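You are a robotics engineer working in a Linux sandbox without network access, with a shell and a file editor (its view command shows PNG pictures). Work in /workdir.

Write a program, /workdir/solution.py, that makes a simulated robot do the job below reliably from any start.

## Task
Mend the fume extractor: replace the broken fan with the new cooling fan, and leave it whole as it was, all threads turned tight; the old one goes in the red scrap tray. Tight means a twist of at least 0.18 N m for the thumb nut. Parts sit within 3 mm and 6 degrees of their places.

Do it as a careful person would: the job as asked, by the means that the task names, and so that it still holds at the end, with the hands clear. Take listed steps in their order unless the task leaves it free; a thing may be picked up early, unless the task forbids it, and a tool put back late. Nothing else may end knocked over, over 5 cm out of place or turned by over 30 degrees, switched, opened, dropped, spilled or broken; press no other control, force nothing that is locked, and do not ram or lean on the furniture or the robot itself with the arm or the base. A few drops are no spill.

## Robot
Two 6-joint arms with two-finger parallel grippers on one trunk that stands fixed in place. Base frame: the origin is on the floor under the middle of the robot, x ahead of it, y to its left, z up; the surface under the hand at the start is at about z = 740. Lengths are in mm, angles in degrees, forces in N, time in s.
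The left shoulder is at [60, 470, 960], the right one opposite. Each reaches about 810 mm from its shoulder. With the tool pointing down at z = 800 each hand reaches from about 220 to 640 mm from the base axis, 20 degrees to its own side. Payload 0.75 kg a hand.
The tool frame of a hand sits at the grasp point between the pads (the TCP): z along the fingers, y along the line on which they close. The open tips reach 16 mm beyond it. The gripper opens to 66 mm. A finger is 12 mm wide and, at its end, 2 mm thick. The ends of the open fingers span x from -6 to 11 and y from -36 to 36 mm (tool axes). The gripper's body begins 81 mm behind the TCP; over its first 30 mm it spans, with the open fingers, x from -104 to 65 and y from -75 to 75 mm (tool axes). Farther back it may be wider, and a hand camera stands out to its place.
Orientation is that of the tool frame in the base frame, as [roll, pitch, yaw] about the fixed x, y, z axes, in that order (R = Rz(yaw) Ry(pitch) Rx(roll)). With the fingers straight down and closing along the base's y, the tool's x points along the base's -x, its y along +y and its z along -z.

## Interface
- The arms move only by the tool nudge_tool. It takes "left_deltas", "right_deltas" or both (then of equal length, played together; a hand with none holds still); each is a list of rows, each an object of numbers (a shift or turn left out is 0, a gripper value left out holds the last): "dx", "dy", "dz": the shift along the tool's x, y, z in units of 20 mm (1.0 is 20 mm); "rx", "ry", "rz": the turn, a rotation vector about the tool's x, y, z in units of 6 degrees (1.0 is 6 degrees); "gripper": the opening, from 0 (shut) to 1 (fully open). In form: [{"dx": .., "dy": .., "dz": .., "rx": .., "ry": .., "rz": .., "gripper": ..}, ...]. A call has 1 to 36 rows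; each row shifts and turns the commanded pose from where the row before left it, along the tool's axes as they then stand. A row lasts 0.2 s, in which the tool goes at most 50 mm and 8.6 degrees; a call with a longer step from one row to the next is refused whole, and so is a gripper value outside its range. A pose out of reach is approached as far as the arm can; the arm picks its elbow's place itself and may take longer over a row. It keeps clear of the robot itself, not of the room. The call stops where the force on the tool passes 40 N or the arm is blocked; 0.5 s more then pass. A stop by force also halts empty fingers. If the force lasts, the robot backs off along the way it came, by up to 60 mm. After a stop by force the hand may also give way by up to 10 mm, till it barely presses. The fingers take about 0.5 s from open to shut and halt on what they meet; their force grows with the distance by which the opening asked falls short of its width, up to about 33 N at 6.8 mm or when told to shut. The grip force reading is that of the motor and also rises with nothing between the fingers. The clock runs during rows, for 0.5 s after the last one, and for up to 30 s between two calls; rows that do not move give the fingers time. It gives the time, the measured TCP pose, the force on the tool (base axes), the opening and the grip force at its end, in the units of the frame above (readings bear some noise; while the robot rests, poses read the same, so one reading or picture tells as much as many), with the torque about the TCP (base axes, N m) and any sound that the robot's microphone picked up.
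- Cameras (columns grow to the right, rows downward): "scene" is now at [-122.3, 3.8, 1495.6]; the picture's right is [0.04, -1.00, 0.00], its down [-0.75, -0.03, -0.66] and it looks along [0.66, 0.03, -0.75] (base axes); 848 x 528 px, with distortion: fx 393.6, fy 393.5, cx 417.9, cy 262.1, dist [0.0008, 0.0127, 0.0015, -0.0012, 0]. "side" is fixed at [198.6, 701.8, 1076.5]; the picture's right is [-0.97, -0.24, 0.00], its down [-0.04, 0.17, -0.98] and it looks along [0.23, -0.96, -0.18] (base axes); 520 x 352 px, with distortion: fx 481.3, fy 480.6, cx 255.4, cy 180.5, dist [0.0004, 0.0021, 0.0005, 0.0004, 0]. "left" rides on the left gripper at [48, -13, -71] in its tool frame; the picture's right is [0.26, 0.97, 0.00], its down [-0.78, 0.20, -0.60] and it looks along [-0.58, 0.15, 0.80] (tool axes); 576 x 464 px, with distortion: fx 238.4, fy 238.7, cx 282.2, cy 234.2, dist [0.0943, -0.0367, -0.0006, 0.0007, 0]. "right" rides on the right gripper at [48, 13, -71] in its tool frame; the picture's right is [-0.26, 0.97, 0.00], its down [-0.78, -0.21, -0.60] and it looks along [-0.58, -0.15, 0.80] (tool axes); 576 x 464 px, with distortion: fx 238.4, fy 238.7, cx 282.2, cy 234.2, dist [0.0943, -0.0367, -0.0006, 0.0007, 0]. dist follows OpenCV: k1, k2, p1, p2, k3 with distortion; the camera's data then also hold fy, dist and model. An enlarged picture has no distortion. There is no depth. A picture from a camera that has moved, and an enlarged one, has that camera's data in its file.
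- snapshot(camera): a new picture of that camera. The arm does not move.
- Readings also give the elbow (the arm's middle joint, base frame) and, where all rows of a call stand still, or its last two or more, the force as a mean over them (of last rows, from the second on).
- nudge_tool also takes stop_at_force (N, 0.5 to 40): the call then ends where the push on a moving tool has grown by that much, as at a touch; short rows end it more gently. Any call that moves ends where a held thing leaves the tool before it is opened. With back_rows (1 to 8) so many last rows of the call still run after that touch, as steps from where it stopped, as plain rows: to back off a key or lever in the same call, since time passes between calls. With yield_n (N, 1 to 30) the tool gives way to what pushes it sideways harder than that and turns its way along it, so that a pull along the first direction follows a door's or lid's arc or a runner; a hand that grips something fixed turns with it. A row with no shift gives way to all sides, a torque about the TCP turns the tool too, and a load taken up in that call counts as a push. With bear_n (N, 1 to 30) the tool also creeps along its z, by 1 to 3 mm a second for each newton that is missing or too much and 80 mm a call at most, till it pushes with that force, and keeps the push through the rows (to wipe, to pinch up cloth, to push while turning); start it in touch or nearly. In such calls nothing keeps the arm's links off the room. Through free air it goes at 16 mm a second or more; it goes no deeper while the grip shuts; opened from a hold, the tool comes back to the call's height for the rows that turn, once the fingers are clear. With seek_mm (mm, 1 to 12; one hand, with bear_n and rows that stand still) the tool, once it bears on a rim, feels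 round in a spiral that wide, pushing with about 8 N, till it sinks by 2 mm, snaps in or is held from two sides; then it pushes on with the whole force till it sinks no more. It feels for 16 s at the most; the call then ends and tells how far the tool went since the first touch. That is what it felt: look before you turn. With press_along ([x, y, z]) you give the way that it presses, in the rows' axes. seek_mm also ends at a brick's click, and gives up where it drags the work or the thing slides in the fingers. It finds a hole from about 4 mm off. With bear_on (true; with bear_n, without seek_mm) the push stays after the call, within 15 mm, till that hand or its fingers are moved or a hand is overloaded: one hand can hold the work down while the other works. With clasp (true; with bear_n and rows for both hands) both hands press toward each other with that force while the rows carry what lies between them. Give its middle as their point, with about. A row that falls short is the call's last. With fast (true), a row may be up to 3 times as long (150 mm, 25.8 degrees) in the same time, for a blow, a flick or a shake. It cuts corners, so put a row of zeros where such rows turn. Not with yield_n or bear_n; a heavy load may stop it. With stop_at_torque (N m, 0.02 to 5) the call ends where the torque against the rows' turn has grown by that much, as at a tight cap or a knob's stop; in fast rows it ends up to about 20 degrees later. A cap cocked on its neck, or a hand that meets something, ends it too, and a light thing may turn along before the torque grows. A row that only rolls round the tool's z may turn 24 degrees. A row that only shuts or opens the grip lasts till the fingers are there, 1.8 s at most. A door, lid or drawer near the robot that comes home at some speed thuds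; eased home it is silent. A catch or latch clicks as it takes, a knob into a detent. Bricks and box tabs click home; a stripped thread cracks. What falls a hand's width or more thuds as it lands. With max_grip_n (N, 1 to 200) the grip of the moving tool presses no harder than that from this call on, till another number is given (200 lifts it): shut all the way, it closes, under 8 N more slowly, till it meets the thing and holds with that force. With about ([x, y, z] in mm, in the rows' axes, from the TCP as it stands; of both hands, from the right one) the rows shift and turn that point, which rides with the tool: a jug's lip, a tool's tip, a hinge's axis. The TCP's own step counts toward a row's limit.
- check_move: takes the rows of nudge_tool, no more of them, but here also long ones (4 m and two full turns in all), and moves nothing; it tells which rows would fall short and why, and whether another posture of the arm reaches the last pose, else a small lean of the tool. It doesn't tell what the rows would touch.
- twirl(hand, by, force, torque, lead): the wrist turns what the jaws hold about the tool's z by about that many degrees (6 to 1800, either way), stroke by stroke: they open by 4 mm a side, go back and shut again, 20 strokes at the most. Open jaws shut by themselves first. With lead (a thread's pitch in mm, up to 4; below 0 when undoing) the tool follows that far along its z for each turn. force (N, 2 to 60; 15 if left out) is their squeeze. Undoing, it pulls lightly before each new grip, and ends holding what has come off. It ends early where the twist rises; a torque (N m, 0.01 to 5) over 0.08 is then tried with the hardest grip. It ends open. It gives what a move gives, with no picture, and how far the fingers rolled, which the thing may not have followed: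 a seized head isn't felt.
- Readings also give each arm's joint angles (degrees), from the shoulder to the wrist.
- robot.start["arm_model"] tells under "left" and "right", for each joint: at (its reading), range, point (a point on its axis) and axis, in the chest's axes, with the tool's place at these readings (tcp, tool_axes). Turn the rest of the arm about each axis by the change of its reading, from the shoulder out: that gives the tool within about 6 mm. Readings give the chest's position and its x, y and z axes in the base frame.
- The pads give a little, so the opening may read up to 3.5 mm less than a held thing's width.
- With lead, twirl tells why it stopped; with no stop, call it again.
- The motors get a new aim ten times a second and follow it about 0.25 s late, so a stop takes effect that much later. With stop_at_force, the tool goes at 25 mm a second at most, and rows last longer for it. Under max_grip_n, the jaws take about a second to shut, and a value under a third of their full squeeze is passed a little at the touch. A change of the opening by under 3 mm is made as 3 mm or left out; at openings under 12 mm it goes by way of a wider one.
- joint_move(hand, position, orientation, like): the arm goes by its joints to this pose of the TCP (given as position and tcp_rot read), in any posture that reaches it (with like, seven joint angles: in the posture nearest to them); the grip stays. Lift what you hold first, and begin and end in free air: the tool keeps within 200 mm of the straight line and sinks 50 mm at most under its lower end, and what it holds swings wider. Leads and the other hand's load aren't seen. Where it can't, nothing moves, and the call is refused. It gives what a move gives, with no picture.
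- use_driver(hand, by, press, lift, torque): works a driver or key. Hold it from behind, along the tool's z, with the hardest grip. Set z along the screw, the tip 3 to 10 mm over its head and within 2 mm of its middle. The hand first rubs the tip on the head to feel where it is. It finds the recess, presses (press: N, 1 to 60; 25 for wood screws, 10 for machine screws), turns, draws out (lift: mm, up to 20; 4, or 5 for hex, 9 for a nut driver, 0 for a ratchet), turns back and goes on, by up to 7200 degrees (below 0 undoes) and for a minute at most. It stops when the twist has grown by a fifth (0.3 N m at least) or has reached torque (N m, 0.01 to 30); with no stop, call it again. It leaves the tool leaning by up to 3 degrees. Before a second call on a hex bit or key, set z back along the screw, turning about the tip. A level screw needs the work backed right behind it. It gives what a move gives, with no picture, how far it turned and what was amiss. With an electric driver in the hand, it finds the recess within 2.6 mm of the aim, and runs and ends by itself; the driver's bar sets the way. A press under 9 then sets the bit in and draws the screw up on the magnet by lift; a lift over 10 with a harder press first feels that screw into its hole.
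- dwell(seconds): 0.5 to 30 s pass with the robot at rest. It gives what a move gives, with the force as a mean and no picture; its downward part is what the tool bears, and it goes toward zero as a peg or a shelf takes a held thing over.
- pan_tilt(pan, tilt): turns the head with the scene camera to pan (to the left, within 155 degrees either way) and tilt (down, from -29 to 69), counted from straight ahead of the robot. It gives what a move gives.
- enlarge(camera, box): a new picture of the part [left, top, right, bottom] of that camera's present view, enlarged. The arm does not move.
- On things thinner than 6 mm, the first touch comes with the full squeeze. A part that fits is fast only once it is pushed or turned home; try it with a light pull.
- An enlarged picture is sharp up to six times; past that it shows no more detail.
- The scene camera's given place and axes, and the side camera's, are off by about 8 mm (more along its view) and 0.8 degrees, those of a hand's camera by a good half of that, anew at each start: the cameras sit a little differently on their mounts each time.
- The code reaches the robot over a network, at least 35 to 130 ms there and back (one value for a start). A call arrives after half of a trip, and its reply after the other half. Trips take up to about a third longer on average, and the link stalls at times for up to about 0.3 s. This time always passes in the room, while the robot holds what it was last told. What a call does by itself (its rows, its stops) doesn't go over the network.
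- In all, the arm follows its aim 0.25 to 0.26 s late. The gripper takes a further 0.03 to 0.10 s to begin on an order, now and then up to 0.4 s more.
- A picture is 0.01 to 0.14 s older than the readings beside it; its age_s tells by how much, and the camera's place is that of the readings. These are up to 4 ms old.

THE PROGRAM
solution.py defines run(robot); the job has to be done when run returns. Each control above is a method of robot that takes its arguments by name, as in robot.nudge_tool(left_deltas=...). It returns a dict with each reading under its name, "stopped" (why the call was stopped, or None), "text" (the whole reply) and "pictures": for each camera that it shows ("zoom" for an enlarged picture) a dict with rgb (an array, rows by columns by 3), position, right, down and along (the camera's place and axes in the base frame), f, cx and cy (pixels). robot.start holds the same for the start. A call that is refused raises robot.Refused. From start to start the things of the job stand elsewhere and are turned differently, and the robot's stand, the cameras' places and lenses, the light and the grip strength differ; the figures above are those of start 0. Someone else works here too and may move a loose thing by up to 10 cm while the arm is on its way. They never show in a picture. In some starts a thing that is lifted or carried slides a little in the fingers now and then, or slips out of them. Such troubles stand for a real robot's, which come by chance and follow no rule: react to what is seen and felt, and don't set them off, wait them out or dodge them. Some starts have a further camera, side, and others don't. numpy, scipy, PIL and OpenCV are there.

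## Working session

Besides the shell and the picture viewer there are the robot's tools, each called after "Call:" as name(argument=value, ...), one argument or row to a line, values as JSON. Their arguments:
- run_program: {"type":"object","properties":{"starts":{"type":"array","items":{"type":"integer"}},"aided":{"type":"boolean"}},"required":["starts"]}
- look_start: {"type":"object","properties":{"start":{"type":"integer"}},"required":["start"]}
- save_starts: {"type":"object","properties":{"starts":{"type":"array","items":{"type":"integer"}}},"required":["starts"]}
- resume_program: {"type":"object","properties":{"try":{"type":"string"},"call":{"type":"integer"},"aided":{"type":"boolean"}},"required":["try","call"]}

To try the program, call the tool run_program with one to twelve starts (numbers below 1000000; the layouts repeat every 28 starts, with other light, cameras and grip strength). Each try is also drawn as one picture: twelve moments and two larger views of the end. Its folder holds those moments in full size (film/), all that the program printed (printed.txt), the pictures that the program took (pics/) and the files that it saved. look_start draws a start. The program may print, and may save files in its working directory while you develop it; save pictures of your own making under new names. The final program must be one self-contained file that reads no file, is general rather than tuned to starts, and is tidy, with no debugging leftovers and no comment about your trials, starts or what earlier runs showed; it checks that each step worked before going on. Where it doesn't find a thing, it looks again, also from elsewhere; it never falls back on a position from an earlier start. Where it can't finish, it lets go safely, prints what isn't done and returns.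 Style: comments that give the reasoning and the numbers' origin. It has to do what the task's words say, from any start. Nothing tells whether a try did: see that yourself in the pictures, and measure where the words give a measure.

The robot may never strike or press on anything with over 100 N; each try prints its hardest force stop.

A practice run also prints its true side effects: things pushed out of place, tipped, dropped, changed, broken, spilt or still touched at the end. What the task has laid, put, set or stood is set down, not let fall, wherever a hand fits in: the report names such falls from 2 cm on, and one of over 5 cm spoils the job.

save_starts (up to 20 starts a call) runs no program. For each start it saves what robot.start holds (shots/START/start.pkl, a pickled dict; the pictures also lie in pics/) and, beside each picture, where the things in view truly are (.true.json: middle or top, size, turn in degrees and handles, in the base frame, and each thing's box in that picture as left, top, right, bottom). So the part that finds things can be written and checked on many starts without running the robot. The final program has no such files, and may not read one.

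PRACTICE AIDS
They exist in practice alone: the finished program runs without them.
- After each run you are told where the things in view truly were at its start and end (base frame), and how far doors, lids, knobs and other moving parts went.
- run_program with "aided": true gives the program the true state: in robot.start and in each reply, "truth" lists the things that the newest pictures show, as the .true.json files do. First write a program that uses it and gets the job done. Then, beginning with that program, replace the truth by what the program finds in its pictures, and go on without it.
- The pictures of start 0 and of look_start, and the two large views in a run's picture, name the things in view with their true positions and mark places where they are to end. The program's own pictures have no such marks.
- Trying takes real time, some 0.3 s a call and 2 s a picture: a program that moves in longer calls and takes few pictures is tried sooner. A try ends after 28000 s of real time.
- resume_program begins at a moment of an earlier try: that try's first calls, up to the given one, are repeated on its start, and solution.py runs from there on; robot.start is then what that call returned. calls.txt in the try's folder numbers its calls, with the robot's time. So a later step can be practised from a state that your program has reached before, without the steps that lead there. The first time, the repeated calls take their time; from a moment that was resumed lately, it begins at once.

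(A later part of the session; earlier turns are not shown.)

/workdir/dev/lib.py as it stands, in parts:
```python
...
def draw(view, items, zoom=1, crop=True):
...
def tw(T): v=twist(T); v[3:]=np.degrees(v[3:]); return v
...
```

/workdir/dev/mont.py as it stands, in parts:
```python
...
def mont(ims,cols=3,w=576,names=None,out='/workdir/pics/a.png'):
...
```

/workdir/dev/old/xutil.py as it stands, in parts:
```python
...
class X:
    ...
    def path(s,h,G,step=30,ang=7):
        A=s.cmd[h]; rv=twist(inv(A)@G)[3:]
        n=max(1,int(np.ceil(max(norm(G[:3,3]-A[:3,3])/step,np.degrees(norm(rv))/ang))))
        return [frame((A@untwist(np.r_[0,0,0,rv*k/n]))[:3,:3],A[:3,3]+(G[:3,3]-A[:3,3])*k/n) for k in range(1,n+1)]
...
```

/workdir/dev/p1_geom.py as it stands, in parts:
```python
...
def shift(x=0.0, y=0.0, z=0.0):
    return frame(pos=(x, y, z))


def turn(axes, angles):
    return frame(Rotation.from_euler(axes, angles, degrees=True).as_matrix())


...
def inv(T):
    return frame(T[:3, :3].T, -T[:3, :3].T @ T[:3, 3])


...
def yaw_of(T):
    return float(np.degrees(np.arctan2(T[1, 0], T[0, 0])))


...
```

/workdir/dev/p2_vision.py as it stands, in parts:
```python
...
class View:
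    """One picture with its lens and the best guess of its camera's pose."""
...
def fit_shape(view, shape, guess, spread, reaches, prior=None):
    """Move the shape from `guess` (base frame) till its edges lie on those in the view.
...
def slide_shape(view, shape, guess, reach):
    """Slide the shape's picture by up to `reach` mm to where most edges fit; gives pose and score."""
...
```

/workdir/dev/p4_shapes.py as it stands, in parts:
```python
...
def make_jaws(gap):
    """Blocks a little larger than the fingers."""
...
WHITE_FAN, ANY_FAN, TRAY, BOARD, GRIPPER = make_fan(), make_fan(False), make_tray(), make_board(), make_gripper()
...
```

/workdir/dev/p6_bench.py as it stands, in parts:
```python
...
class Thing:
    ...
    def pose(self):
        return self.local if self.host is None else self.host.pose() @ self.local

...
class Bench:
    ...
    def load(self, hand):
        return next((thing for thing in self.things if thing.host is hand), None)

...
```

```bash
cd /workdir; for s in 12 20; do echo == $s; ls runs/027_start$s; cut -c1-220 runs/027_start$s/log.txt | tail -70; done; cat dev/lib.py dev/mont.py
```

```text
== 12
calls.txt
ck1.pk
film
film.png
log.txt
pics
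printed.txt
solution.py
v0019_1.pkl
[0 0] STEP 0 find the things
[2 4]   l 12  [310.7 419.7 979.9] F [ 4.7 -1.4  0.4] Tz 0.0 gap 66.0 
[4 7]   r 10  [ 310.7 -421.3  980.8] F [4.6 1.3 2. ] Tz -0.01 gap 66.0 
[8 12]   l 12 [66] [380.7 229.2 940.5] F [-4.9  3.  -0.8] Tz -0.02 gap 66.0 
[9 12]    fingers True [ 45.7 -14.  -71.  -31.4 -23.8  72.3]
[10 12]    err left [-0.2  0.8  1.   1.7 -0.7  0.8] [  8.   10.4 -11.1]
[10 12]    align True
[11 15]   l 12  [303.1 413.1 999.1] F [ 4.2 -1.6  0.7] Tz 0.03 gap 66.0 
[12 18]   r 11 [66] [ 380.2 -229.   938.7] F [-4.8 -3.9 -1.6] Tz -0.05 gap 66.0 
[13 18]    fingers True [ 45.   11.8 -74.5 -25.1 -33.7 100.3]
[14 18]    err right [ 0.  -0.   0.1 -2.4  1.1 -0.1] [-7.  -1.6  1.3]
[14 18]    align True
[14 18] survey
[15 21]   r 12  [ 319.3 -408.9  979.1] F [5.6 0.6 1.1] Tz 0.03 gap 66.0 
[16 21]    fit search extractor 0.89 646 [-2.6  0.9 -1.4  0.4 -0.   3.5]
[16 21]    fit search extractor 0.89 646 [ 1.3 -6.6 -1.4  0.4 -0.1 -6.4]
[16 21]    fit search extractor 0.22 161 [ 1.8 -1.5 -3.   0.3 -0.7  1.9]
[16 21]    fit search scrap tray 0.83 63 [-0.2 -0.9 -1.3  1.7  0.3  1.4]
[16 21]    fit search scrap tray 0.82 62 [ 0.8 -3.3 -1.1  1.6  0.2 -8.4]
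[16 21]    fit search scrap tray 0.81 56 [-0.7 -0.8 -0.   0.   0.1  2. ]
[16 21]    fit search new fan 0.11 24 [  6.3 -10.2   5.2  -1.4   9.    6.9]
[16 21]    fit search new fan 0.09 14 [-1.3 -0.3  0.   1.7 -0.4  5. ]
[16 21]    fit search new fan 0.08 17 [ 0.6 -1.5 -0.1 -1.4 -0.5  0.2]
[16 21]    fit search new fan 0.72 164 [-0.8 -0.2 -0.3  0.5  0.6 -3.2]
[16 21]    fit search new fan 0.71 162 [-1.   1.5 -0.3  0.5  0.6  6.8]
[16 21]    fit search new fan 0.72 164 [  0.1   0.4  -0.3   0.5   0.5 -13.1]
[16 21]    fit search new fan 0.10 22 [-1.4  1.8 -0.3  3.8 -2.   1.3]
[16 21]    fit search new fan 0.10 18 [-2.2  0.1 -0.7  7.4  1.3  0.1]
[16 21]    fit search new fan 0.12 21 [-0.2 -1.2 -0.4  2.5  2.6  0.9]
[16 21]    fit search new fan 0.15 29 [ 0.1 -3.1 -3.  -4.1 23.4 -1.9]
[16 21]    fit search new fan 0.10 21 [ 0.4  4.1  0.4  7.1  0.7 -1.3]
[16 21]    fit search new fan 0.09 20 [-5.4  0.2  0.5  0.6  7.4 -8.7]
[16 21]    fit search new fan 0.12 24 [-4.1  3.6 -1.1  6.   6.4  5.7]
[16 21]    fit search new fan 0.13 24 [ 0.   1.1  0.   6.5  3.9 -2.7]
[16 21]    fit search new fan 0.15 28 [-0.9  0.1 -2.5 -5.4 22.7 -3.3]
[16 21]    fit search new fan 0.29 58 [-1.3 -0.3  1.1 -1.4  8.3 -1.7]
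[16 21]    fit search new fan 0.24 45 [ 5.5  3.9  0.2 -3.1  9.6 -0.5]
[16 21]    fit search new fan 0.30 68 [ -9.1  -9.7   3.2   1.    8.6 -19.9]
[17 26] DONE extractor[442  70 748  83] scrap[ 497 -293  748   91] cover[442  70 788  83] new[ 481 -192  748   47] thumb[434   5 835  83] thumb[449 134 835  83]
[17 26] STEP 1 bring the extractor within reach
[17 26]    working [340.   10.   83.3]
[17 26] slide
[17 26] grasp left extractor
[18 30]   l 16 [66] [440.   84.1 932.1] F [-5.6  5.1 -1.2] Tz -0.02 gap 66.0 
[19 30]    fit look extractor 0.45 250 [ 23.2 -15.2 -10.   -4.2  -7.6   2.3]
[19 30] Traceback (most recent call last):
  File "solution.py", line 1706, in run_steps
    try: job.attempt(step) if hasattr(job,'attempt') else step()
                                                          ~~~~^^
  File "solution.py", line 1464, in make_room
    self.slide(goal)
    ~~~~~~~~~~^^^^^^
  File "solution.py", line 1673, in g
    r=f(self,*a,**k)
  File "solution.py", line 1440, in slide
    self.grasp(hand, base, base.pose() @ grip)
    ~~~~~~~~~~^^^^^^^^^^^^^^^^^^^^^^^^^^^^^^^^
  File "solution.py", line 1673, in g
    r=f(self,*a,**k)
  File "solution.py", line 1332, in grasp
    bench.look(hand, root)
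    ~~~~~~~~~~^^^^^^^^^^^^
  File "solution.py", line 1673, in g
    r=f(self,*a,**k)
  File "solution.py", line 1075, in look
    raise Trouble(f"the {thing.name} is not where it was")
<run_path>.Trouble: the extractor is not where it was

== 20
calls.txt
ck1.pk
ck2.pk
ck3.pk
film
film.png
log.txt
pics
printed.txt
solution.py
[41 82]    T [('base', [405, 4, 797], -105.0, 0), ('fan', [332, -156, 758], 112.0, 0), ('shroud', [405, 4, 800], -105.0, 0), ('filter', [405, 4, 818], -105.0, 0), ('grille', [405, 4, 830], -105.0, 0), ('nut', [422, 67, 8
[41 82]    fit measure thumb nut 0.83 55 [-0.2  0.   0.5  0.   0.1  0. ]
[41 82]    LIFT 4.4
[42 89]   r 29 [0, 38] [388.5 -53.9 861.3] F [-0.1  0.8 -0.7] Tz 0.02 gap 37.6 
[43 89]    fit look extractor 0.90 158 [ 0.1  0.3 -0.1  0.  -0.1  0.1]
[43 89]    err right [-0.2 -0.   0.1  1.4  1.5 -0.3] [0.3 6.7 1.4]
[43 89]    T [('base', [405, 4, 797], -105.0, 0), ('fan', [332, -156, 758], 112.0, 0), ('shroud', [405, 4, 800], -105.0, 0), ('filter', [405, 4, 818], -105.0, 0), ('grille', [405, 4, 830], -105.0, 0), ('nut', [422, 67, 8
[43 89]    fit measure thumb nut 0.86 57 [-0.   0.   0.8  0.1  0.  -0. ]
[43 89]    LIFT 5.2
[44 90]   r 2  [387.6 -54.9 861.7] F [ 3.4  4.  -0.8] Tz 0.03 gap 37.6 
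[45 98]   r 29 [0, 38] [387.9 -54.8 862.9] F [ 0.9  0.2 -0.3] Tz 0.01 gap 38.0 
[46 98]    fit look extractor 0.90 157 [ 0.1 -0.5  0.2  0.  -0.  -0.6]
[46 98]    err right [-0.2 -0.   0.1  1.3  1.5 -0.4] [0.3 6.8 1.3]
[46 98]    T [('base', [405, 4, 797], -105.0, 0), ('fan', [332, -156, 758], 112.0, 0), ('shroud', [405, 4, 800], -105.0, 0), ('filter', [405, 4, 818], -105.0, 0), ('grille', [405, 4, 830], -105.0, 0), ('nut', [421, 67, 8
[46 98]    fit measure thumb nut 0.89 59 [ 0.2 -0.   1.1  0.1  0.  -0. ]
[46 98]    LIFT 6.3
[47 105]   r 29 [0, 38] [387.5 -54.3 863.7] F [ 0.3  0.5 -0.2] Tz 0.02 gap 37.6 
[48 105]    fit look extractor 0.93 164 [-0.2 -0.1 -0.1 -0.  -0.1  0.2]
[48 105]    err right [-0.2 -0.   0.1  1.4  1.5 -0.4] [0.3 6.8 1.4]
[48 105]    T [('base', [405, 4, 797], -105.0, 0), ('fan', [332, -156, 758], 112.0, 0), ('shroud', [405, 4, 800], -105.0, 0), ('filter', [405, 4, 818], -105.0, 0), ('grille', [405, 4, 830], -105.0, 0), ('nut', [422, 67, 
[48 105]    fit measure thumb nut 0.86 57 [ 0.2 -0.1  0.2  0.   0.   0. ]
[48 105]    LIFT 6.5
[49 106]   r 2  [388.7 -54.4 862.5] F [-4.8 -5.9 -0.3] Tz 0.01 gap 37.6 
[50 107]   r 2  [387.1 -54.3 863.3] F [ 2.4  4.4 -0.4] Tz 0.02 gap 37.6 
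[51 108]   r 2  [388.4 -54.7 860.4] F [0.9 1.3 1.5] Tz -0.02 gap 37.6 
[52 111]   r 9 [0] [388.  -54.4 860.4] F [4.7 5.6 2.6] Tz 0.02 gap 23.2 
[52 111] lift right
[53 113]   r 6  [387.1 -54.8 876.6] F [ 0.6  1.3 -3.5] Tz 0.0 gap 23.2 
[54 113]    fit look thumb nut 0.81 43 [ 0.2 -0.   1.2  0.   1.  -0. ]
[54 113]    fit look extractor 0.86 164 [ 1.4 -0.  -0.  -0.3  0.1  0.5]
[54 113]    err right [-0.4 -0.1  0.2  1.6  1.6 -0.2] [0.  6.1 1.1]
[54 113]    T [('base', [405, 4, 797], -105.0, 0), ('fan', [332, -156, 758], 112.0, 0), ('shroud', [405, 4, 800], -105.0, 0), ('filter', [405, 4, 818], -105.0, 0), ('grille', [405, 4, 830], -105.0, 0), ('nut', [422, 67, 
[54 113]    choose thumb nut ('right', 'lean 1', [array([ 474.3, -132.9,  748. ,  -28.1])])
[54 113] set_down right
[55 118]   r 15  [ 480.4 -137.9  899.7] F [-7.3 -5.3 -1.3] Tz 0.02 gap 23.2 
[56 120]   r 9  [ 478.5 -137.1  792.1] F [ 0.1 -0.5  1.8] Tz 0.01 gap 23.2 
[57 120]    fit look thumb nut 0.94 48 [ 0.4 -0.3 -0.6 -0.4 -0.1  0. ]
[57 120]    T [('base', [405, 4, 797], -105.0, 0), ('fan', [332, -156, 758], 112.0, 0), ('shroud', [405, 4, 800], -105.0, 0), ('filter', [405, 4, 818], -105.0, 0), ('grille', [405, 4, 830], -105.0, 0), ('nut', [422, 67, 
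[58 122]   r 4  [ 478.6 -136.7  773.9] F [1.5 0.9 1.7] Tz 0.03 gap 23.2 
[59 123]   r 5  [ 479.6 -135.6  768. ] F [-2.6 -3.2  5. ] Tz 0.01 gap 23.2 
[59 123] release right thumb nut
[60 124]   r 2 [38] [ 479.9 -135.6  768.1] F [ 3.3  3.  -1.1] Tz -0.03 gap 38.4 
[61 126]   r 5  [ 480.3 -135.7  791. ] F [ 0.8  0.9 -3.9] Tz -0.03 gap 38.4 
[62 126]    fit look thumb nut 0.94 62 [ 0.4 -0.2  0.2  0.1  0.6  0. ]
[62 126]    err right [-0.3 -0.1  0.2  1.6  1.5 -0.2] [0.  6.1 1.1]
[62 126]    T [('base', [405, 4, 797], -105.0, 0), ('fan', [332, -156, 758], 112.0, 0), ('shroud', [405, 4, 800], -105.0, 0), ('filter', [405, 4, 818], -105.0, 0), ('grille', [405, 4, 830], -105.0, 0), ('nut', [422, 67, 
[63 127] DONE extractor[399  12 748  76] scrap[ 388 -313  748   -5] cover[399  12 788  76] new[ 326 -148  748   23] thumb[ 475 -133  748  -28] thumb[415  75 835  76]
[63 127] STEP 3 take off the second nut
[64 132]   r 19  [ 317.6 -428.1  981.4] F [ 4.5  0.4 -0.4] Tz 0.0 gap 38.4 
[65 138]   l 29 [38] [399.1  74.1 920.1] F [-5.1  7.  -1.7] Tz 0.01 gap 38.0 
[66 138]    fit look extractor 0.94 463 [  5.6 -20.2 -20.2   1.6  -0.7   1.1]
[66 138] Traceback (most recent call last):
  File "solution.py", line 1706, in run_steps
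    try: job.attempt(step) if hasattr(job,'attempt') else step()
                                                          ~~~~^^
  File "solution.py", line 1628, in <lambda>
    ("take off the second nut", lambda: self.unscrew(1)),
                                        ~~~~~~~~~~~~^^^
  File "solution.py", line 1497, in unscrew
    lift, spare = self.reach_nut(hand, side, -STROKE), 2
                  ~~~~~~~~~~~~~~^^^^^^^^^^^^^^^^^^^^^
  File "solution.py", line 1489, in reach_nut
    self.bench.look(hand, self.bench.base)
    ~~~~~~~~~~~~~~~^^^^^^^^^^^^^^^^^^^^^^^
  File "solution.py", line 1673, in g
    r=f(self,*a,**k)
  File "solution.py", line 1075, in look
    raise Trouble(f"the {thing.name} is not where it was")
<run_path>.Trouble: the extractor is not where it was

import glob,pickle,sys,json
from scipy.spatial import ConvexHull
for f in sorted(glob.glob('/workdir/dev/p[0-9]_*.py')): exec(compile(open(f).read(),f,'exec'))
np.set_printoptions(precision=2, suppress=True, linewidth=200)
sys.path.insert(0,'/workdir/dev')
from mont import mont
def ld(f): return pickle.load(open(glob.glob(f)[0],'rb'))
def draw(view, items, zoom=1, crop=True):
    im=cv2.resize(view.rgb[:,:,::-1],None,fx=zoom,fy=zoom,interpolation=cv2.INTER_CUBIC).copy()
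    allp=[]
    for shape,pose in items:
        pts,pix,nrm,con,sl=visible_edges(view,shape,inv(view.pose)@pose)
        if len(pts)==0: continue
        off,st=edge_candidates(view,pix,nrm,con,3)
        ok=np.any((st>0)&(np.abs(off)<3*np.hypot(.35,sl*view.f[0]/np.median(pts[:,2]))[:,None]),1)
        for p,o in zip(pix,ok):
            q=((p+.5)*zoom-.5)
            cv2.circle(im,tuple(np.round(q*16).astype(int)),20,(0,255,0) if o else (255,0,255),-1,cv2.LINE_AA,4)
        allp.append(pix*zoom)
    if crop and allp:
        p=np.vstack(allp); a=np.maximum(p.min(0)-30,0).astype(int); b=(p.max(0)+30).astype(int)
        im=im[a[1]:b[1],a[0]:b[0]]
    return im
def rectify(view, pose, z, hx, hy, s=6):
    x,y=np.meshgrid(np.arange(-hx*s,hx*s+1)/s,-np.arange(-hy*s,hy*s+1)/s)
    P=apply(pose,np.stack([x,y,np.full(x.shape,z)],-1))
    im=cv2.remap(view.rgb,view.project(P).astype(np.float32),None,cv2.INTER_CUBIC)[:,:,::-1].copy()
    for k in range(-(hx//10)*10,hx+1,10):
        cv2.line(im,((k+hx)*s,0),((k+hx)*s,8),(0,255,255),1); cv2.putText(im,str(k),((k+hx)*s-8,20),0,.35,(0,255,255),1)
    for k in range(-(hy//10)*10,hy+1,10):
        cv2.line(im,(0,(hy-k)*s),(8,(hy-k)*s),(0,255,255),1); cv2.putText(im,str(k),(10,(hy-k)*s+4),0,.35,(0,255,255),1)
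    return im
def tcp(r,h): return shift(*r[h+'_position'])@turn('xyz',r[h+'_tcp_rot'])
def tw(T): v=twist(T); v[3:]=np.degrees(v[3:]); return v
def lv(f):
    d=ld(f); v=View(d['pic'])
    for blocks,p in d.get('hiders',[]):
        s=Shape(); s.blocks=blocks; v.hiders.append((s,p))
    return v,d
def last(): return sorted(glob.glob('/workdir/runs/*'))[-1]
import sys,pickle,cv2,numpy as np,os
def load(f):
    if f.endswith('.pkl'): return pickle.load(open(f,'rb'))['pic']['rgb'][:,:,::-1].copy()
    return cv2.imread(f)
def mont(ims,cols=3,w=576,names=None,out='/workdir/pics/a.png'):
    o=[]
    for i,im in enumerate(ims):
        s=w/im.shape[1]; im=cv2.resize(im,None,fx=s,fy=s,interpolation=cv2.INTER_AREA if s<1 else cv2.INTER_CUBIC)
        if names: cv2.putText(im,names[i],(4,16),0,0.55,(0,255,255),1)
        o.append(im)
    h=max(i.shape[0] for i in o)
    o=[np.pad(i,((0,h-i.shape[0]),(0,max(0,w-i.shape[1])),(0,0)))[:,:w] for i in o]
    while len(o)%cols: o.append(o[0]*0)
    cv2.imwrite(out,np.vstack([np.hstack(o[r:r+cols]) for r in range(0,len(o),cols)]))
if __name__=='__main__':
    cols=int(sys.argv[1]); w=int(sys.argv[2]); fs=sys.argv[3:]
    mont([load(f) for f in fs],cols,w,[os.path.basename(f) for f in fs])
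```

```bash
cd /workdir; ls runs/027_start12/pics runs/027_start20/pics | head -40; head -30 runs/027_start20/log.txt | cut -c1-200; python3 dev/mont.py 3 600 runs/027_start12/pics/0{09,10,13,14,19}*.png runs/027_start20/pics/010*.png
```

```text
runs/027_start12/pics:
000_left.json
000_left.png
000_right.json
000_right.png
000_scene.json
000_scene.png
000_side.json
000_side.png
007_scene.json
007_scene.png
008_zoom.json
008_zoom.png
010_zoom.json
010_zoom.png
011_left.json
011_left.png
015_zoom.json
015_zoom.png
016_right.json
016_right.png
019_zoom.json
019_zoom.png
023_left.json
023_left.png

runs/027_start20/pics:
000_left.json
000_left.png
000_right.json
000_right.png
000_scene.json
000_scene.png
000_side.json
000_side.png
007_scene.json
007_scene.png
008_zoom.json
008_zoom.png
010_zoom.json
[0 0] STEP 0 find the things
[2 4]   l 14  [308.9 419.8 980.9] F [ 4.6 -2.4  1.7] Tz 0.04 gap 66.0 
[4 8]   r 13  [ 309.4 -419.5  980.3] F [4.7 0.8 2. ] Tz -0.01 gap 66.0 
[8 13]   l 11 [66] [381.3 228.9 940.6] F [-5.3  3.8 -1.2] Tz 0.03 gap 66.0 
[9 13]    fingers True [ 46.2 -16.  -71.8 -31.5 -24.3  72.8]
[10 13]    err left [-0.3  0.7  0.6  0.3 -0.7  3.9] [15.7 -0.9 -8.4]
[10 13]    align True
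[11 16]   l 12  [294.8 421.  994.9] F [ 4.6 -0.2  0.6] Tz -0.02 gap 66.0 
[12 19]   r 11 [66] [ 381.  -228.4  940.9] F [-3.6 -3.  -1.8] Tz -0.04 gap 66.0 
[13 19]    fingers True [ 46.   11.5 -69.1 -25.6 -33.3 100.7]
[14 19]    err right [ 0.   0.   0.1  1.7  1.3 -0.1] [-0.4  2.8  1.4]
[14 19]    align True
[14 19] survey
[15 22]   r 12  [ 314.9 -428.2  978.8] F [4.4 1.2 0. ] Tz -0.01 gap 66.0 
[16 22]    fit search extractor 0.89 646 [ 1.9  2.4  0.   0.3 -0.1 -3.6]
[16 22]    fit search extractor 0.89 645 [-2.9  5.3  0.   0.3 -0.   6.3]
[16 22]    fit search extractor 0.36 265 [-3.5 -5.4  1.4 -0.1  0.7 -7.7]
[16 22]    fit search scrap tray 0.86 64 [-0.2 -0.6 -1.2 -0.3  1.7 -5. ]
[16 22]    fit search scrap tray 0.84 66 [ 0.3 -0.8 -1.3  0.9 -1.6  2.8]
[16 22]    fit search scrap tray 0.64 46 [-0.5 -0.3  0.2 -0.3 -0.2 -4.9]
[16 22]    fit search new fan 0.84 189 [-1.1  0.1  1.1  0.1  0.3  2.5]
[16 22]    fit search new fan 0.84 189 [-0.5  1.3  1.1  0.1  0.3 -7.5]
[16 22]    fit search new fan 0.85 190 [ 0.4  0.6  0.9  0.1  0.3 12.5]
[17 24] DONE extractor[399  13 748  76] scrap[ 388 -313  748   -5] cover[399  13 788  76] new[ 326 -148  748   23] thumb[383 -50 835  76] thumb[415  76 835  76]
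[17 24] STEP 1 bring the extractor within reach
[17 24]    working [399.3  12.6  75.8]
[17 24] slide
[18 27] DONE extractor[399  13 748  76] scrap[ 388 -313  748   -5] cover[399  13 788  76] new[ 326 -148  748   23] thumb[383 -50 835  76] thumb[415  76 835  76]
[18 27] STEP 2 take off the first nut
[19 34]   r 31 [38] [391.3 -53.3 899.3] F [-5.1 -7.4  0.5] Tz -0.01 gap 38.0 [ WARN:0@0.006] global loadsave.cpp:275 findDecoder imread_('runs/027_start12/pics/009*.png'): can't open/read file: check file path/integrity
[ WARN:0@0.014] global loadsave.cpp:275 findDecoder imread_('runs/027_start12/pics/013*.png'): can't open/read file: check file path/integrity
[ WARN:0@0.014] global loadsave.cpp:275 findDecoder imread_('runs/027_start12/pics/014*.png'): can't open/read file: check file path/integrity
Traceback (most recent call last):
  File "/workdir/dev/mont.py", line 17, in <module>
    mont([load(f) for f in fs],cols,w,[os.path.basename(f) for f in fs])
    ~~~~^^^^^^^^^^^^^^^^^^^^^^^^^^^^^^^^^^^^^^^^^^^^^^^^^^^^^^^^^^^^^^^^
  File "/workdir/dev/mont.py", line 8, in mont
    s=w/im.shape[1]; im=cv2.resize(im,None,fx=s,fy=s,interpolation=cv2.INTER_AREA if s<1 else cv2.INTER_CUBIC)
        ^^^^^^^^
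AttributeError: 'NoneType' object has no attribute 'shape'
```

```bash
cd /workdir; ls runs/027_start20/pics/*.png | head -14; python3 dev/mont.py 3 600 runs/027_start12/pics/0{11_left,16_right,23_left,08_zoom}.png runs/027_start20/pics/0{11_left,16_right}.png
```

```text
runs/027_start20/pics/000_left.png
runs/027_start20/pics/000_right.png
runs/027_start20/pics/000_scene.png
runs/027_start20/pics/000_side.png
runs/027_start20/pics/007_scene.png
runs/027_start20/pics/008_zoom.png
runs/027_start20/pics/010_zoom.png
runs/027_start20/pics/011_left.png
runs/027_start20/pics/015_zoom.png
runs/027_start20/pics/016_right.png
runs/027_start20/pics/019_zoom.png
runs/027_start20/pics/025_right.png
runs/027_start20/pics/027_right.png
runs/027_start20/pics/034_right.png
```

View /workdir/pics/a.png

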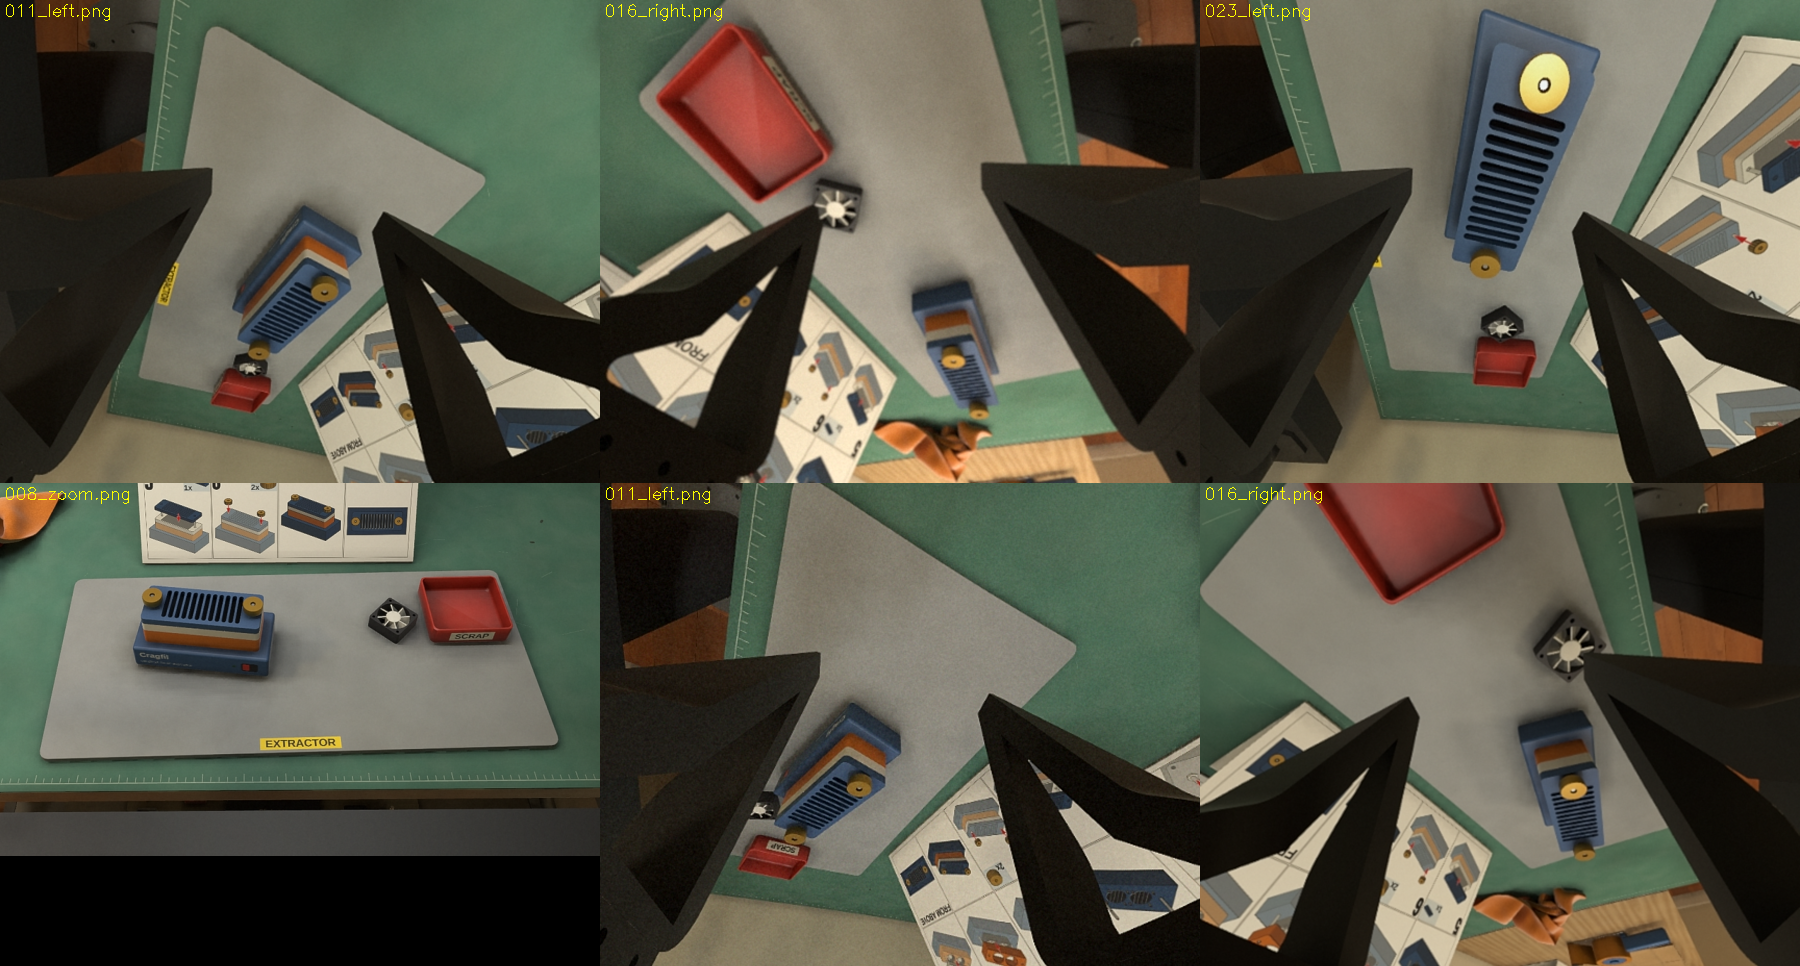

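```bash
cd /workdir; cat runs/027_start12/pics/011_left.json; echo; python3 - <<'E'
import json,glob
for s in (12,20,7,3):
    f=glob.glob(f'/workdir/shots/{s}/pics/*scene.true.json') or glob.glob(f'/workdir/shots/{s}/*/*scene*true.json')
    d=json.load(open(f[0]))
    d=d if isinstance(d,list) else d.get('things',d)
    for t in d:
        if 'board' in t['name'] or 'base' in t['name']: print(s,{k:v for k,v in t.items() if k!='box'})
E
cat > dev/t15.py <<'E'
import sys; sys.path.insert(0,'/workdir/dev')
from lib import *
def pic(f):
    d=json.load(open(f+'.json')); d['rgb']=cv2.imread(f+'.png')[:,:,::-1].copy(); return d
ims=[]
for s in (12,20):
    ck=pickle.load(open(f'/workdir/runs/027_start{s}/ck1.pk','rb')); print('board',ck['board'][:3,3],yaw_of(ck['board']))
    for n,h in (('011_left',0),('016_right',1)):
        v=View(pic(f'/workdir/runs/027_start{s}/pics/{n}'))
        side=1-2*h
        nominal=shift(48, -13 * side, -71) @ turn("xyz", [-36.64, 0, 90 - 14.84 * side])
        mount=ck['hands'][h]['mount']; v.pose=v.pose@inv(nominal)@mount; v.hiders=[(make_jaws(66),inv(mount))]
        guess = slide_shape(v, BOARD, ck['board'], 40)[0]
        fit = fit_shape(v, BOARD, guess, [25, 25, 10, 4, 4, 4], (25, 15, 8, 4, 2))
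        print(s,n,fit.share,fit.count,tw(inv(ck['board'])@guess),tw(inv(ck['board'])@fit.pose))
        C=np.linalg.inv(fit.information+1e-9*np.eye(6)); sd=np.sqrt(np.diag(C)); print('  sd',sd[:3],np.degrees(sd[3:]))
        ims.append(draw(v,[(BOARD,fit.pose)],2,False))
mont(ims,2,900)
E
python3 dev/t15.py
```

```text
{"position": [358.8, 275.2, 1011.4], "right": [0.9081, 0.4188, 0.0023], "down": [0.3339, -0.7272, 0.5999], "along": [0.2529, -0.544, -0.8], "f": 238.4, "cx": 282.2, "cy": 234.2, "fy": 238.7, "dist": [0.0943, -0.0367, -0.0006, 0.0007, 0], "model": "radial", "age_s": 0.098}
12 {'name': 'fume extractor base', 'centre': [451.0, 63.0, 797.0], 'size': [180.0, 84.0, 99.0], 'yaw': -97.0, 'tilt': 0, 'foot_top_z': [748.0, 847.0]}
12 {'name': 'grey parts board', 'centre': [440.0, -56.0, 744.0], 'size': [640.0, 300.0, 8.0], 'yaw': -89.0, 'tilt': 0, 'foot_top_z': [740.0, 748.0]}
20 {'name': 'fume extractor base', 'centre': [405.0, 4.0, 797.0], 'size': [180.0, 84.0, 99.0], 'yaw': -105.0, 'tilt': 0, 'foot_top_z': [748.0, 847.0]}
20 {'name': 'grey parts board', 'centre': [439.0, -53.0, 744.0], 'size': [640.0, 300.0, 8.0], 'yaw': -88.0, 'tilt': 0, 'foot_top_z': [740.0, 748.0]}
7 {'name': 'fume extractor base', 'centre': [460.0, 27.0, 797.0], 'size': [180.0, 84.0, 99.0], 'yaw': -72.0, 'tilt': 0, 'foot_top_z': [748.0, 847.0]}
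7 {'name': 'grey parts board', 'centre': [433.0, -37.0, 744.0], 'size': [640.0, 300.0, 8.0], 'yaw': -87.0, 'tilt': 0, 'foot_top_z': [740.0, 748.0]}
3 {'name': 'fume extractor base', 'centre': [461.0, 110.0, 797.0], 'size': [180.0, 84.0, 99.0], 'yaw': -74.0, 'tilt': 0, 'foot_top_z': [748.0, 847.0]}
3 {'name': 'grey parts board', 'centre': [429.0, -4.0, 744.0], 'size': [640.0, 300.0, 8.0], 'yaw': -92.0, 'tilt': 0, 'foot_top_z': [740.0, 748.0]}
board [429.08 -50.04 748.  ] -88.38148845849899
12 011_left 0.6875 55 [  9.76 -12.7    9.73  -0.59  -1.79  -1.74] [15.83 -5.71 18.34  1.59  0.95 -1.41]
  sd [1.32 1.19 1.28] [0.98 0.1  0.1 ]
12 016_right 0.8636363636363636 76 [-18.11   2.28  16.68   1.33   3.76   0.93] [-17.9    9.64   7.45  -0.26   2.63  -0.96]
  sd [0.33 0.49 0.33] [0.28 0.09 0.1 ]
board [431.37 -44.22 748.  ] -88.14315532337415
20 011_left 0.7272727272727273 56 [ 12.02 -27.27   9.56  -1.68  -1.96  -3.47] [  1.92 -34.63  17.38   0.8   -0.13  -4.29]
  sd [0.77 1.76 0.37] [0.9  0.15 0.13]
20 016_right 0.9540229885057471 83 [10.75 17.   -3.16  1.65 -1.5  -2.48] [ 5.74 14.5   0.13  2.14 -0.41  0.4 ]
  sd [0.29 0.39 0.33] [0.24 0.07 0.08]
```

View /workdir/pics/a.png

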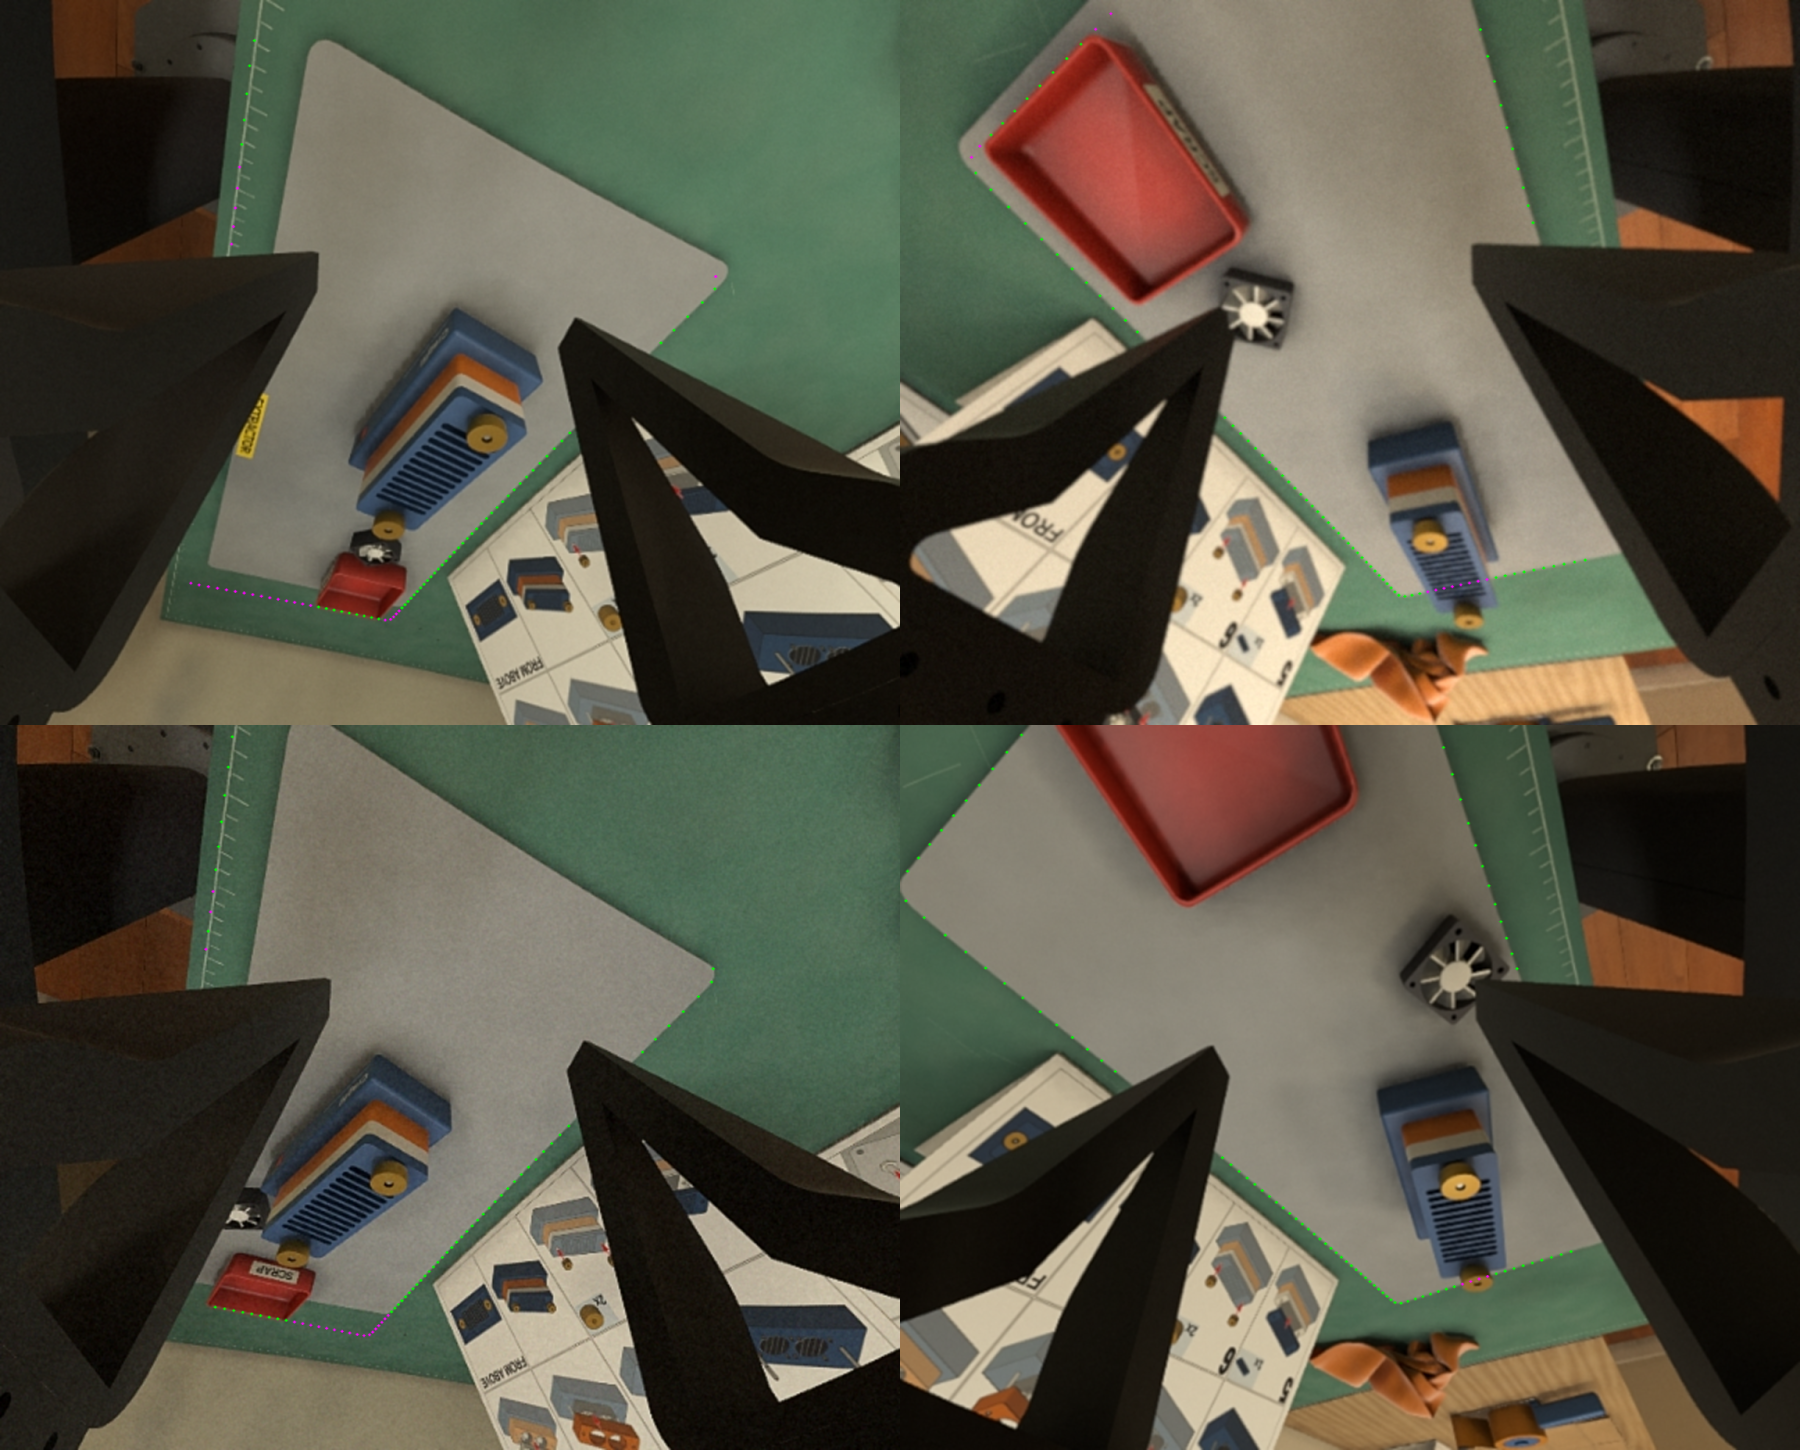

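```bash
cd /workdir; grep -v "fit search" runs/027_start7/log.txt | sed -n '/STEP 2/,$p' | sed -E "s/T \[\('base', (\[[^]]*\], [-0-9.]+, [0-9]+)\).*\('nut', (\[[^]]*\])[^(]*\('nut', (\[[^]]*\]).*/T base \1 nuts \2 \3/" | grep -v "err \|fit look ex" | cut -c1-170 | head -90; grep -i -A30 "moving parts\|went" runs/027_start7/printed.txt | head -30
```

```text
[33 54] STEP 2 take off the first nut
[34 58]   l 15  [307.2 427.5 979.1] F [ 4.5 -0.9 -0.7] Tz 0.0 gap 66.0 
[35 64]   r 32 [38] [364.6 -77.3 885. ] F [-4.9 -5.7 -1.5] Tz 0.01 gap 38.1 
[36 64]    T base [344, -4, 797], -72.0, 0 nuts [324, 58, 842] [363, -66, 842]
[37 66]   r 3  [364.2 -67.1 873.2] F [-4.9 -6.  -0.2] Tz -0.01 gap 38.1 
[38 66]    T base [344, -4, 797], -72.0, 0 nuts [324, 58, 842] [363, -66, 842]
[38 66]    fit measure thumb nut 0.89 59 [ 0.3 -0.   0.4 -0.1  0.1 -0. ]
[38 66]    LIFT 0.4
[39 67]   r 4  [365.1 -67.4 857. ] F [0.4 0.3 2. ] Tz -0.08 gap 38.1 
[40 68]   r 2  [365.  -67.6 856.5] F [-2.7 -3.5 -0.8] Tz 0.01 gap 38.1 
[41 69]   r 2  [365.1 -67.4 856.7] F [-1.9 -2.7 -0.9] Tz 0.03 gap 38.1 
[42 76]   r 29 [0, 38] [364.2 -67.2 857.4] F [3.  3.8 0.3] Tz -0.02 gap 38.1 
[43 76]    T base [343, -5, 797], -73.0, 0 nuts [324, 57, 842] [362, -67, 842]
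[43 76]    fit measure thumb nut 0.91 60 [ 0.2 -0.2  0.9  0.   0.1  0. ]
[43 76]    LIFT 1.3
[44 77]   r 2  [363.2 -68.4 857.6] F [-0.7 -0.9 -0.6] Tz 0.06 gap 38.1 
[45 78]   r 2  [363.2 -68.3 857.7] F [-0.9 -0.3 -0.6] Tz 0.01 gap 38.1 
[46 79]   r 2  [363.3 -68.2 857.9] F [-0.9 -2.4 -1.9] Tz 0.01 gap 38.1 
[47 86]   r 29 [0, 38] [363.4 -67.5 859.4] F [ 0.9  1.3 -0.7] Tz 0.05 gap 38.5 
[48 86]    T base [343, -6, 797], -73.0, 0 nuts [324, 57, 842] [361, -68, 843]
[48 86]    fit measure thumb nut 0.91 60 [ 0.1 -0.1  0.9  0.1  0.1 -0. ]
[48 86]    LIFT 2.2
[49 93]   r 29 [0, 38] [363.4 -67.1 861. ] F [-0.6 -2.  -0.4] Tz -0.02 gap 37.4 
[50 93]    T base [343, -6, 797], -73.0, 0 nuts [324, 57, 842] [361, -68, 844]
[50 93]    fit measure thumb nut 0.85 56 [ 0.1  0.   0.8  0.   0.1 -0. ]
[50 93]    LIFT 3.0
[51 94]   r 2  [363.4 -67.5 858.9] F [ 5.   6.  -2.5] Tz -0.02 gap 37.4 
[52 102]   r 29 [0, 38] [363.1 -67.2 859.9] F [2.  2.6 0.3] Tz -0.04 gap 38.3 
[53 102]    T base [343, -6, 797], -73.0, 0 nuts [324, 57, 842] [361, -68, 845]
[53 102]    fit measure thumb nut 0.92 61 [ 0.  -0.1  0.9  0.1 -0.   0. ]
[53 102]    LIFT 3.9
[54 110]   r 29 [0, 38] [363.  -66.8 861.3] F [ 1.   0.4 -0.5] Tz 0.01 gap 37.4 
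[55 110]    T base [343, -6, 797], -73.0, 0 nuts [324, 57, 842] [361, -68, 846]
[55 110]    fit measure thumb nut 0.85 56 [-0.1  0.1  0.6 -0.  -0.   0. ]
[55 110]    LIFT 4.5
[56 111]   r 2  [362.9 -67.6 861.2] F [-0.3  0.1 -1. ] Tz 0.02 gap 37.4 
[57 118]   r 29 [0, 38] [362.9 -66.7 862.1] F [ 1.8  2.5 -1. ] Tz 0.01 gap 38.5 
[58 118]    T base [343, -6, 797], -73.0, 0 nuts [324, 57, 842] [361, -68, 846]
[58 118]    fit measure thumb nut 0.91 60 [-0.1  0.1  0.6 -0.1 -0.   0. ]
[58 118]    LIFT 5.1
[59 119]   r 2  [363.2 -67.1 862.1] F [ 2.8  3.5 -1.6] Tz -0.01 gap 38.5 
[60 120]   r 2  [363.2 -67.2 862.1] F [ 2.8  3.5 -0.2] Tz -0.03 gap 38.5 
[61 127]   r 29 [0, 38] [362.9 -67.3 863.7] F [-1.3 -1.7 -1.6] Tz -0.03 gap 38.5 
[62 127]    T base [343, -6, 797], -73.0, 0 nuts [324, 56, 842] [361, -68, 847]
[62 127]    fit measure thumb nut 0.86 57 [-0.1  0.1  0.6 -0.1 -0.  -0. ]
[62 127]    LIFT 5.7
[63 128]   r 2  [362.  -67.9 862. ] F [ 5.2  7.7 -0.8] Tz 0.02 gap 38.5 
[64 132]   r 9 [0] [362.5 -67.6 862.2] F [ 1.   0.9 -0.2] Tz -0.05 gap 25.3 
[64 132] lift right
[65 133]   r 6  [356.7 -68.1 867.8] F [  0.5   3.3 -12.5] Tz 0.03 gap 25.3 
[66 133]    fit look thumb nut 0.93 56 [ 0.4  0.2 -1.9  0.4 -0.8  0. ]
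[66 133]    T base [339, -7, 800], -76.0, 1 nuts [323, 57, 842] [355, -69, 851]
[66 133] Traceback (most recent call last):
  File "solution.py", line 1706, in run_steps
    try: job.attempt(step) if hasattr(job,'attempt') else step()
                                                          ~~~~^^
  File "solution.py", line 1627, in <lambda>
    ("take off the first nut", lambda: self.unscrew(-1)),
                                       ~~~~~~~~~~~~^^^^
  File "solution.py", line 1512, in unscrew
    raise Trouble("the nut did not come off its stud")
<run_path>.Trouble: the nut did not come off its stud
```

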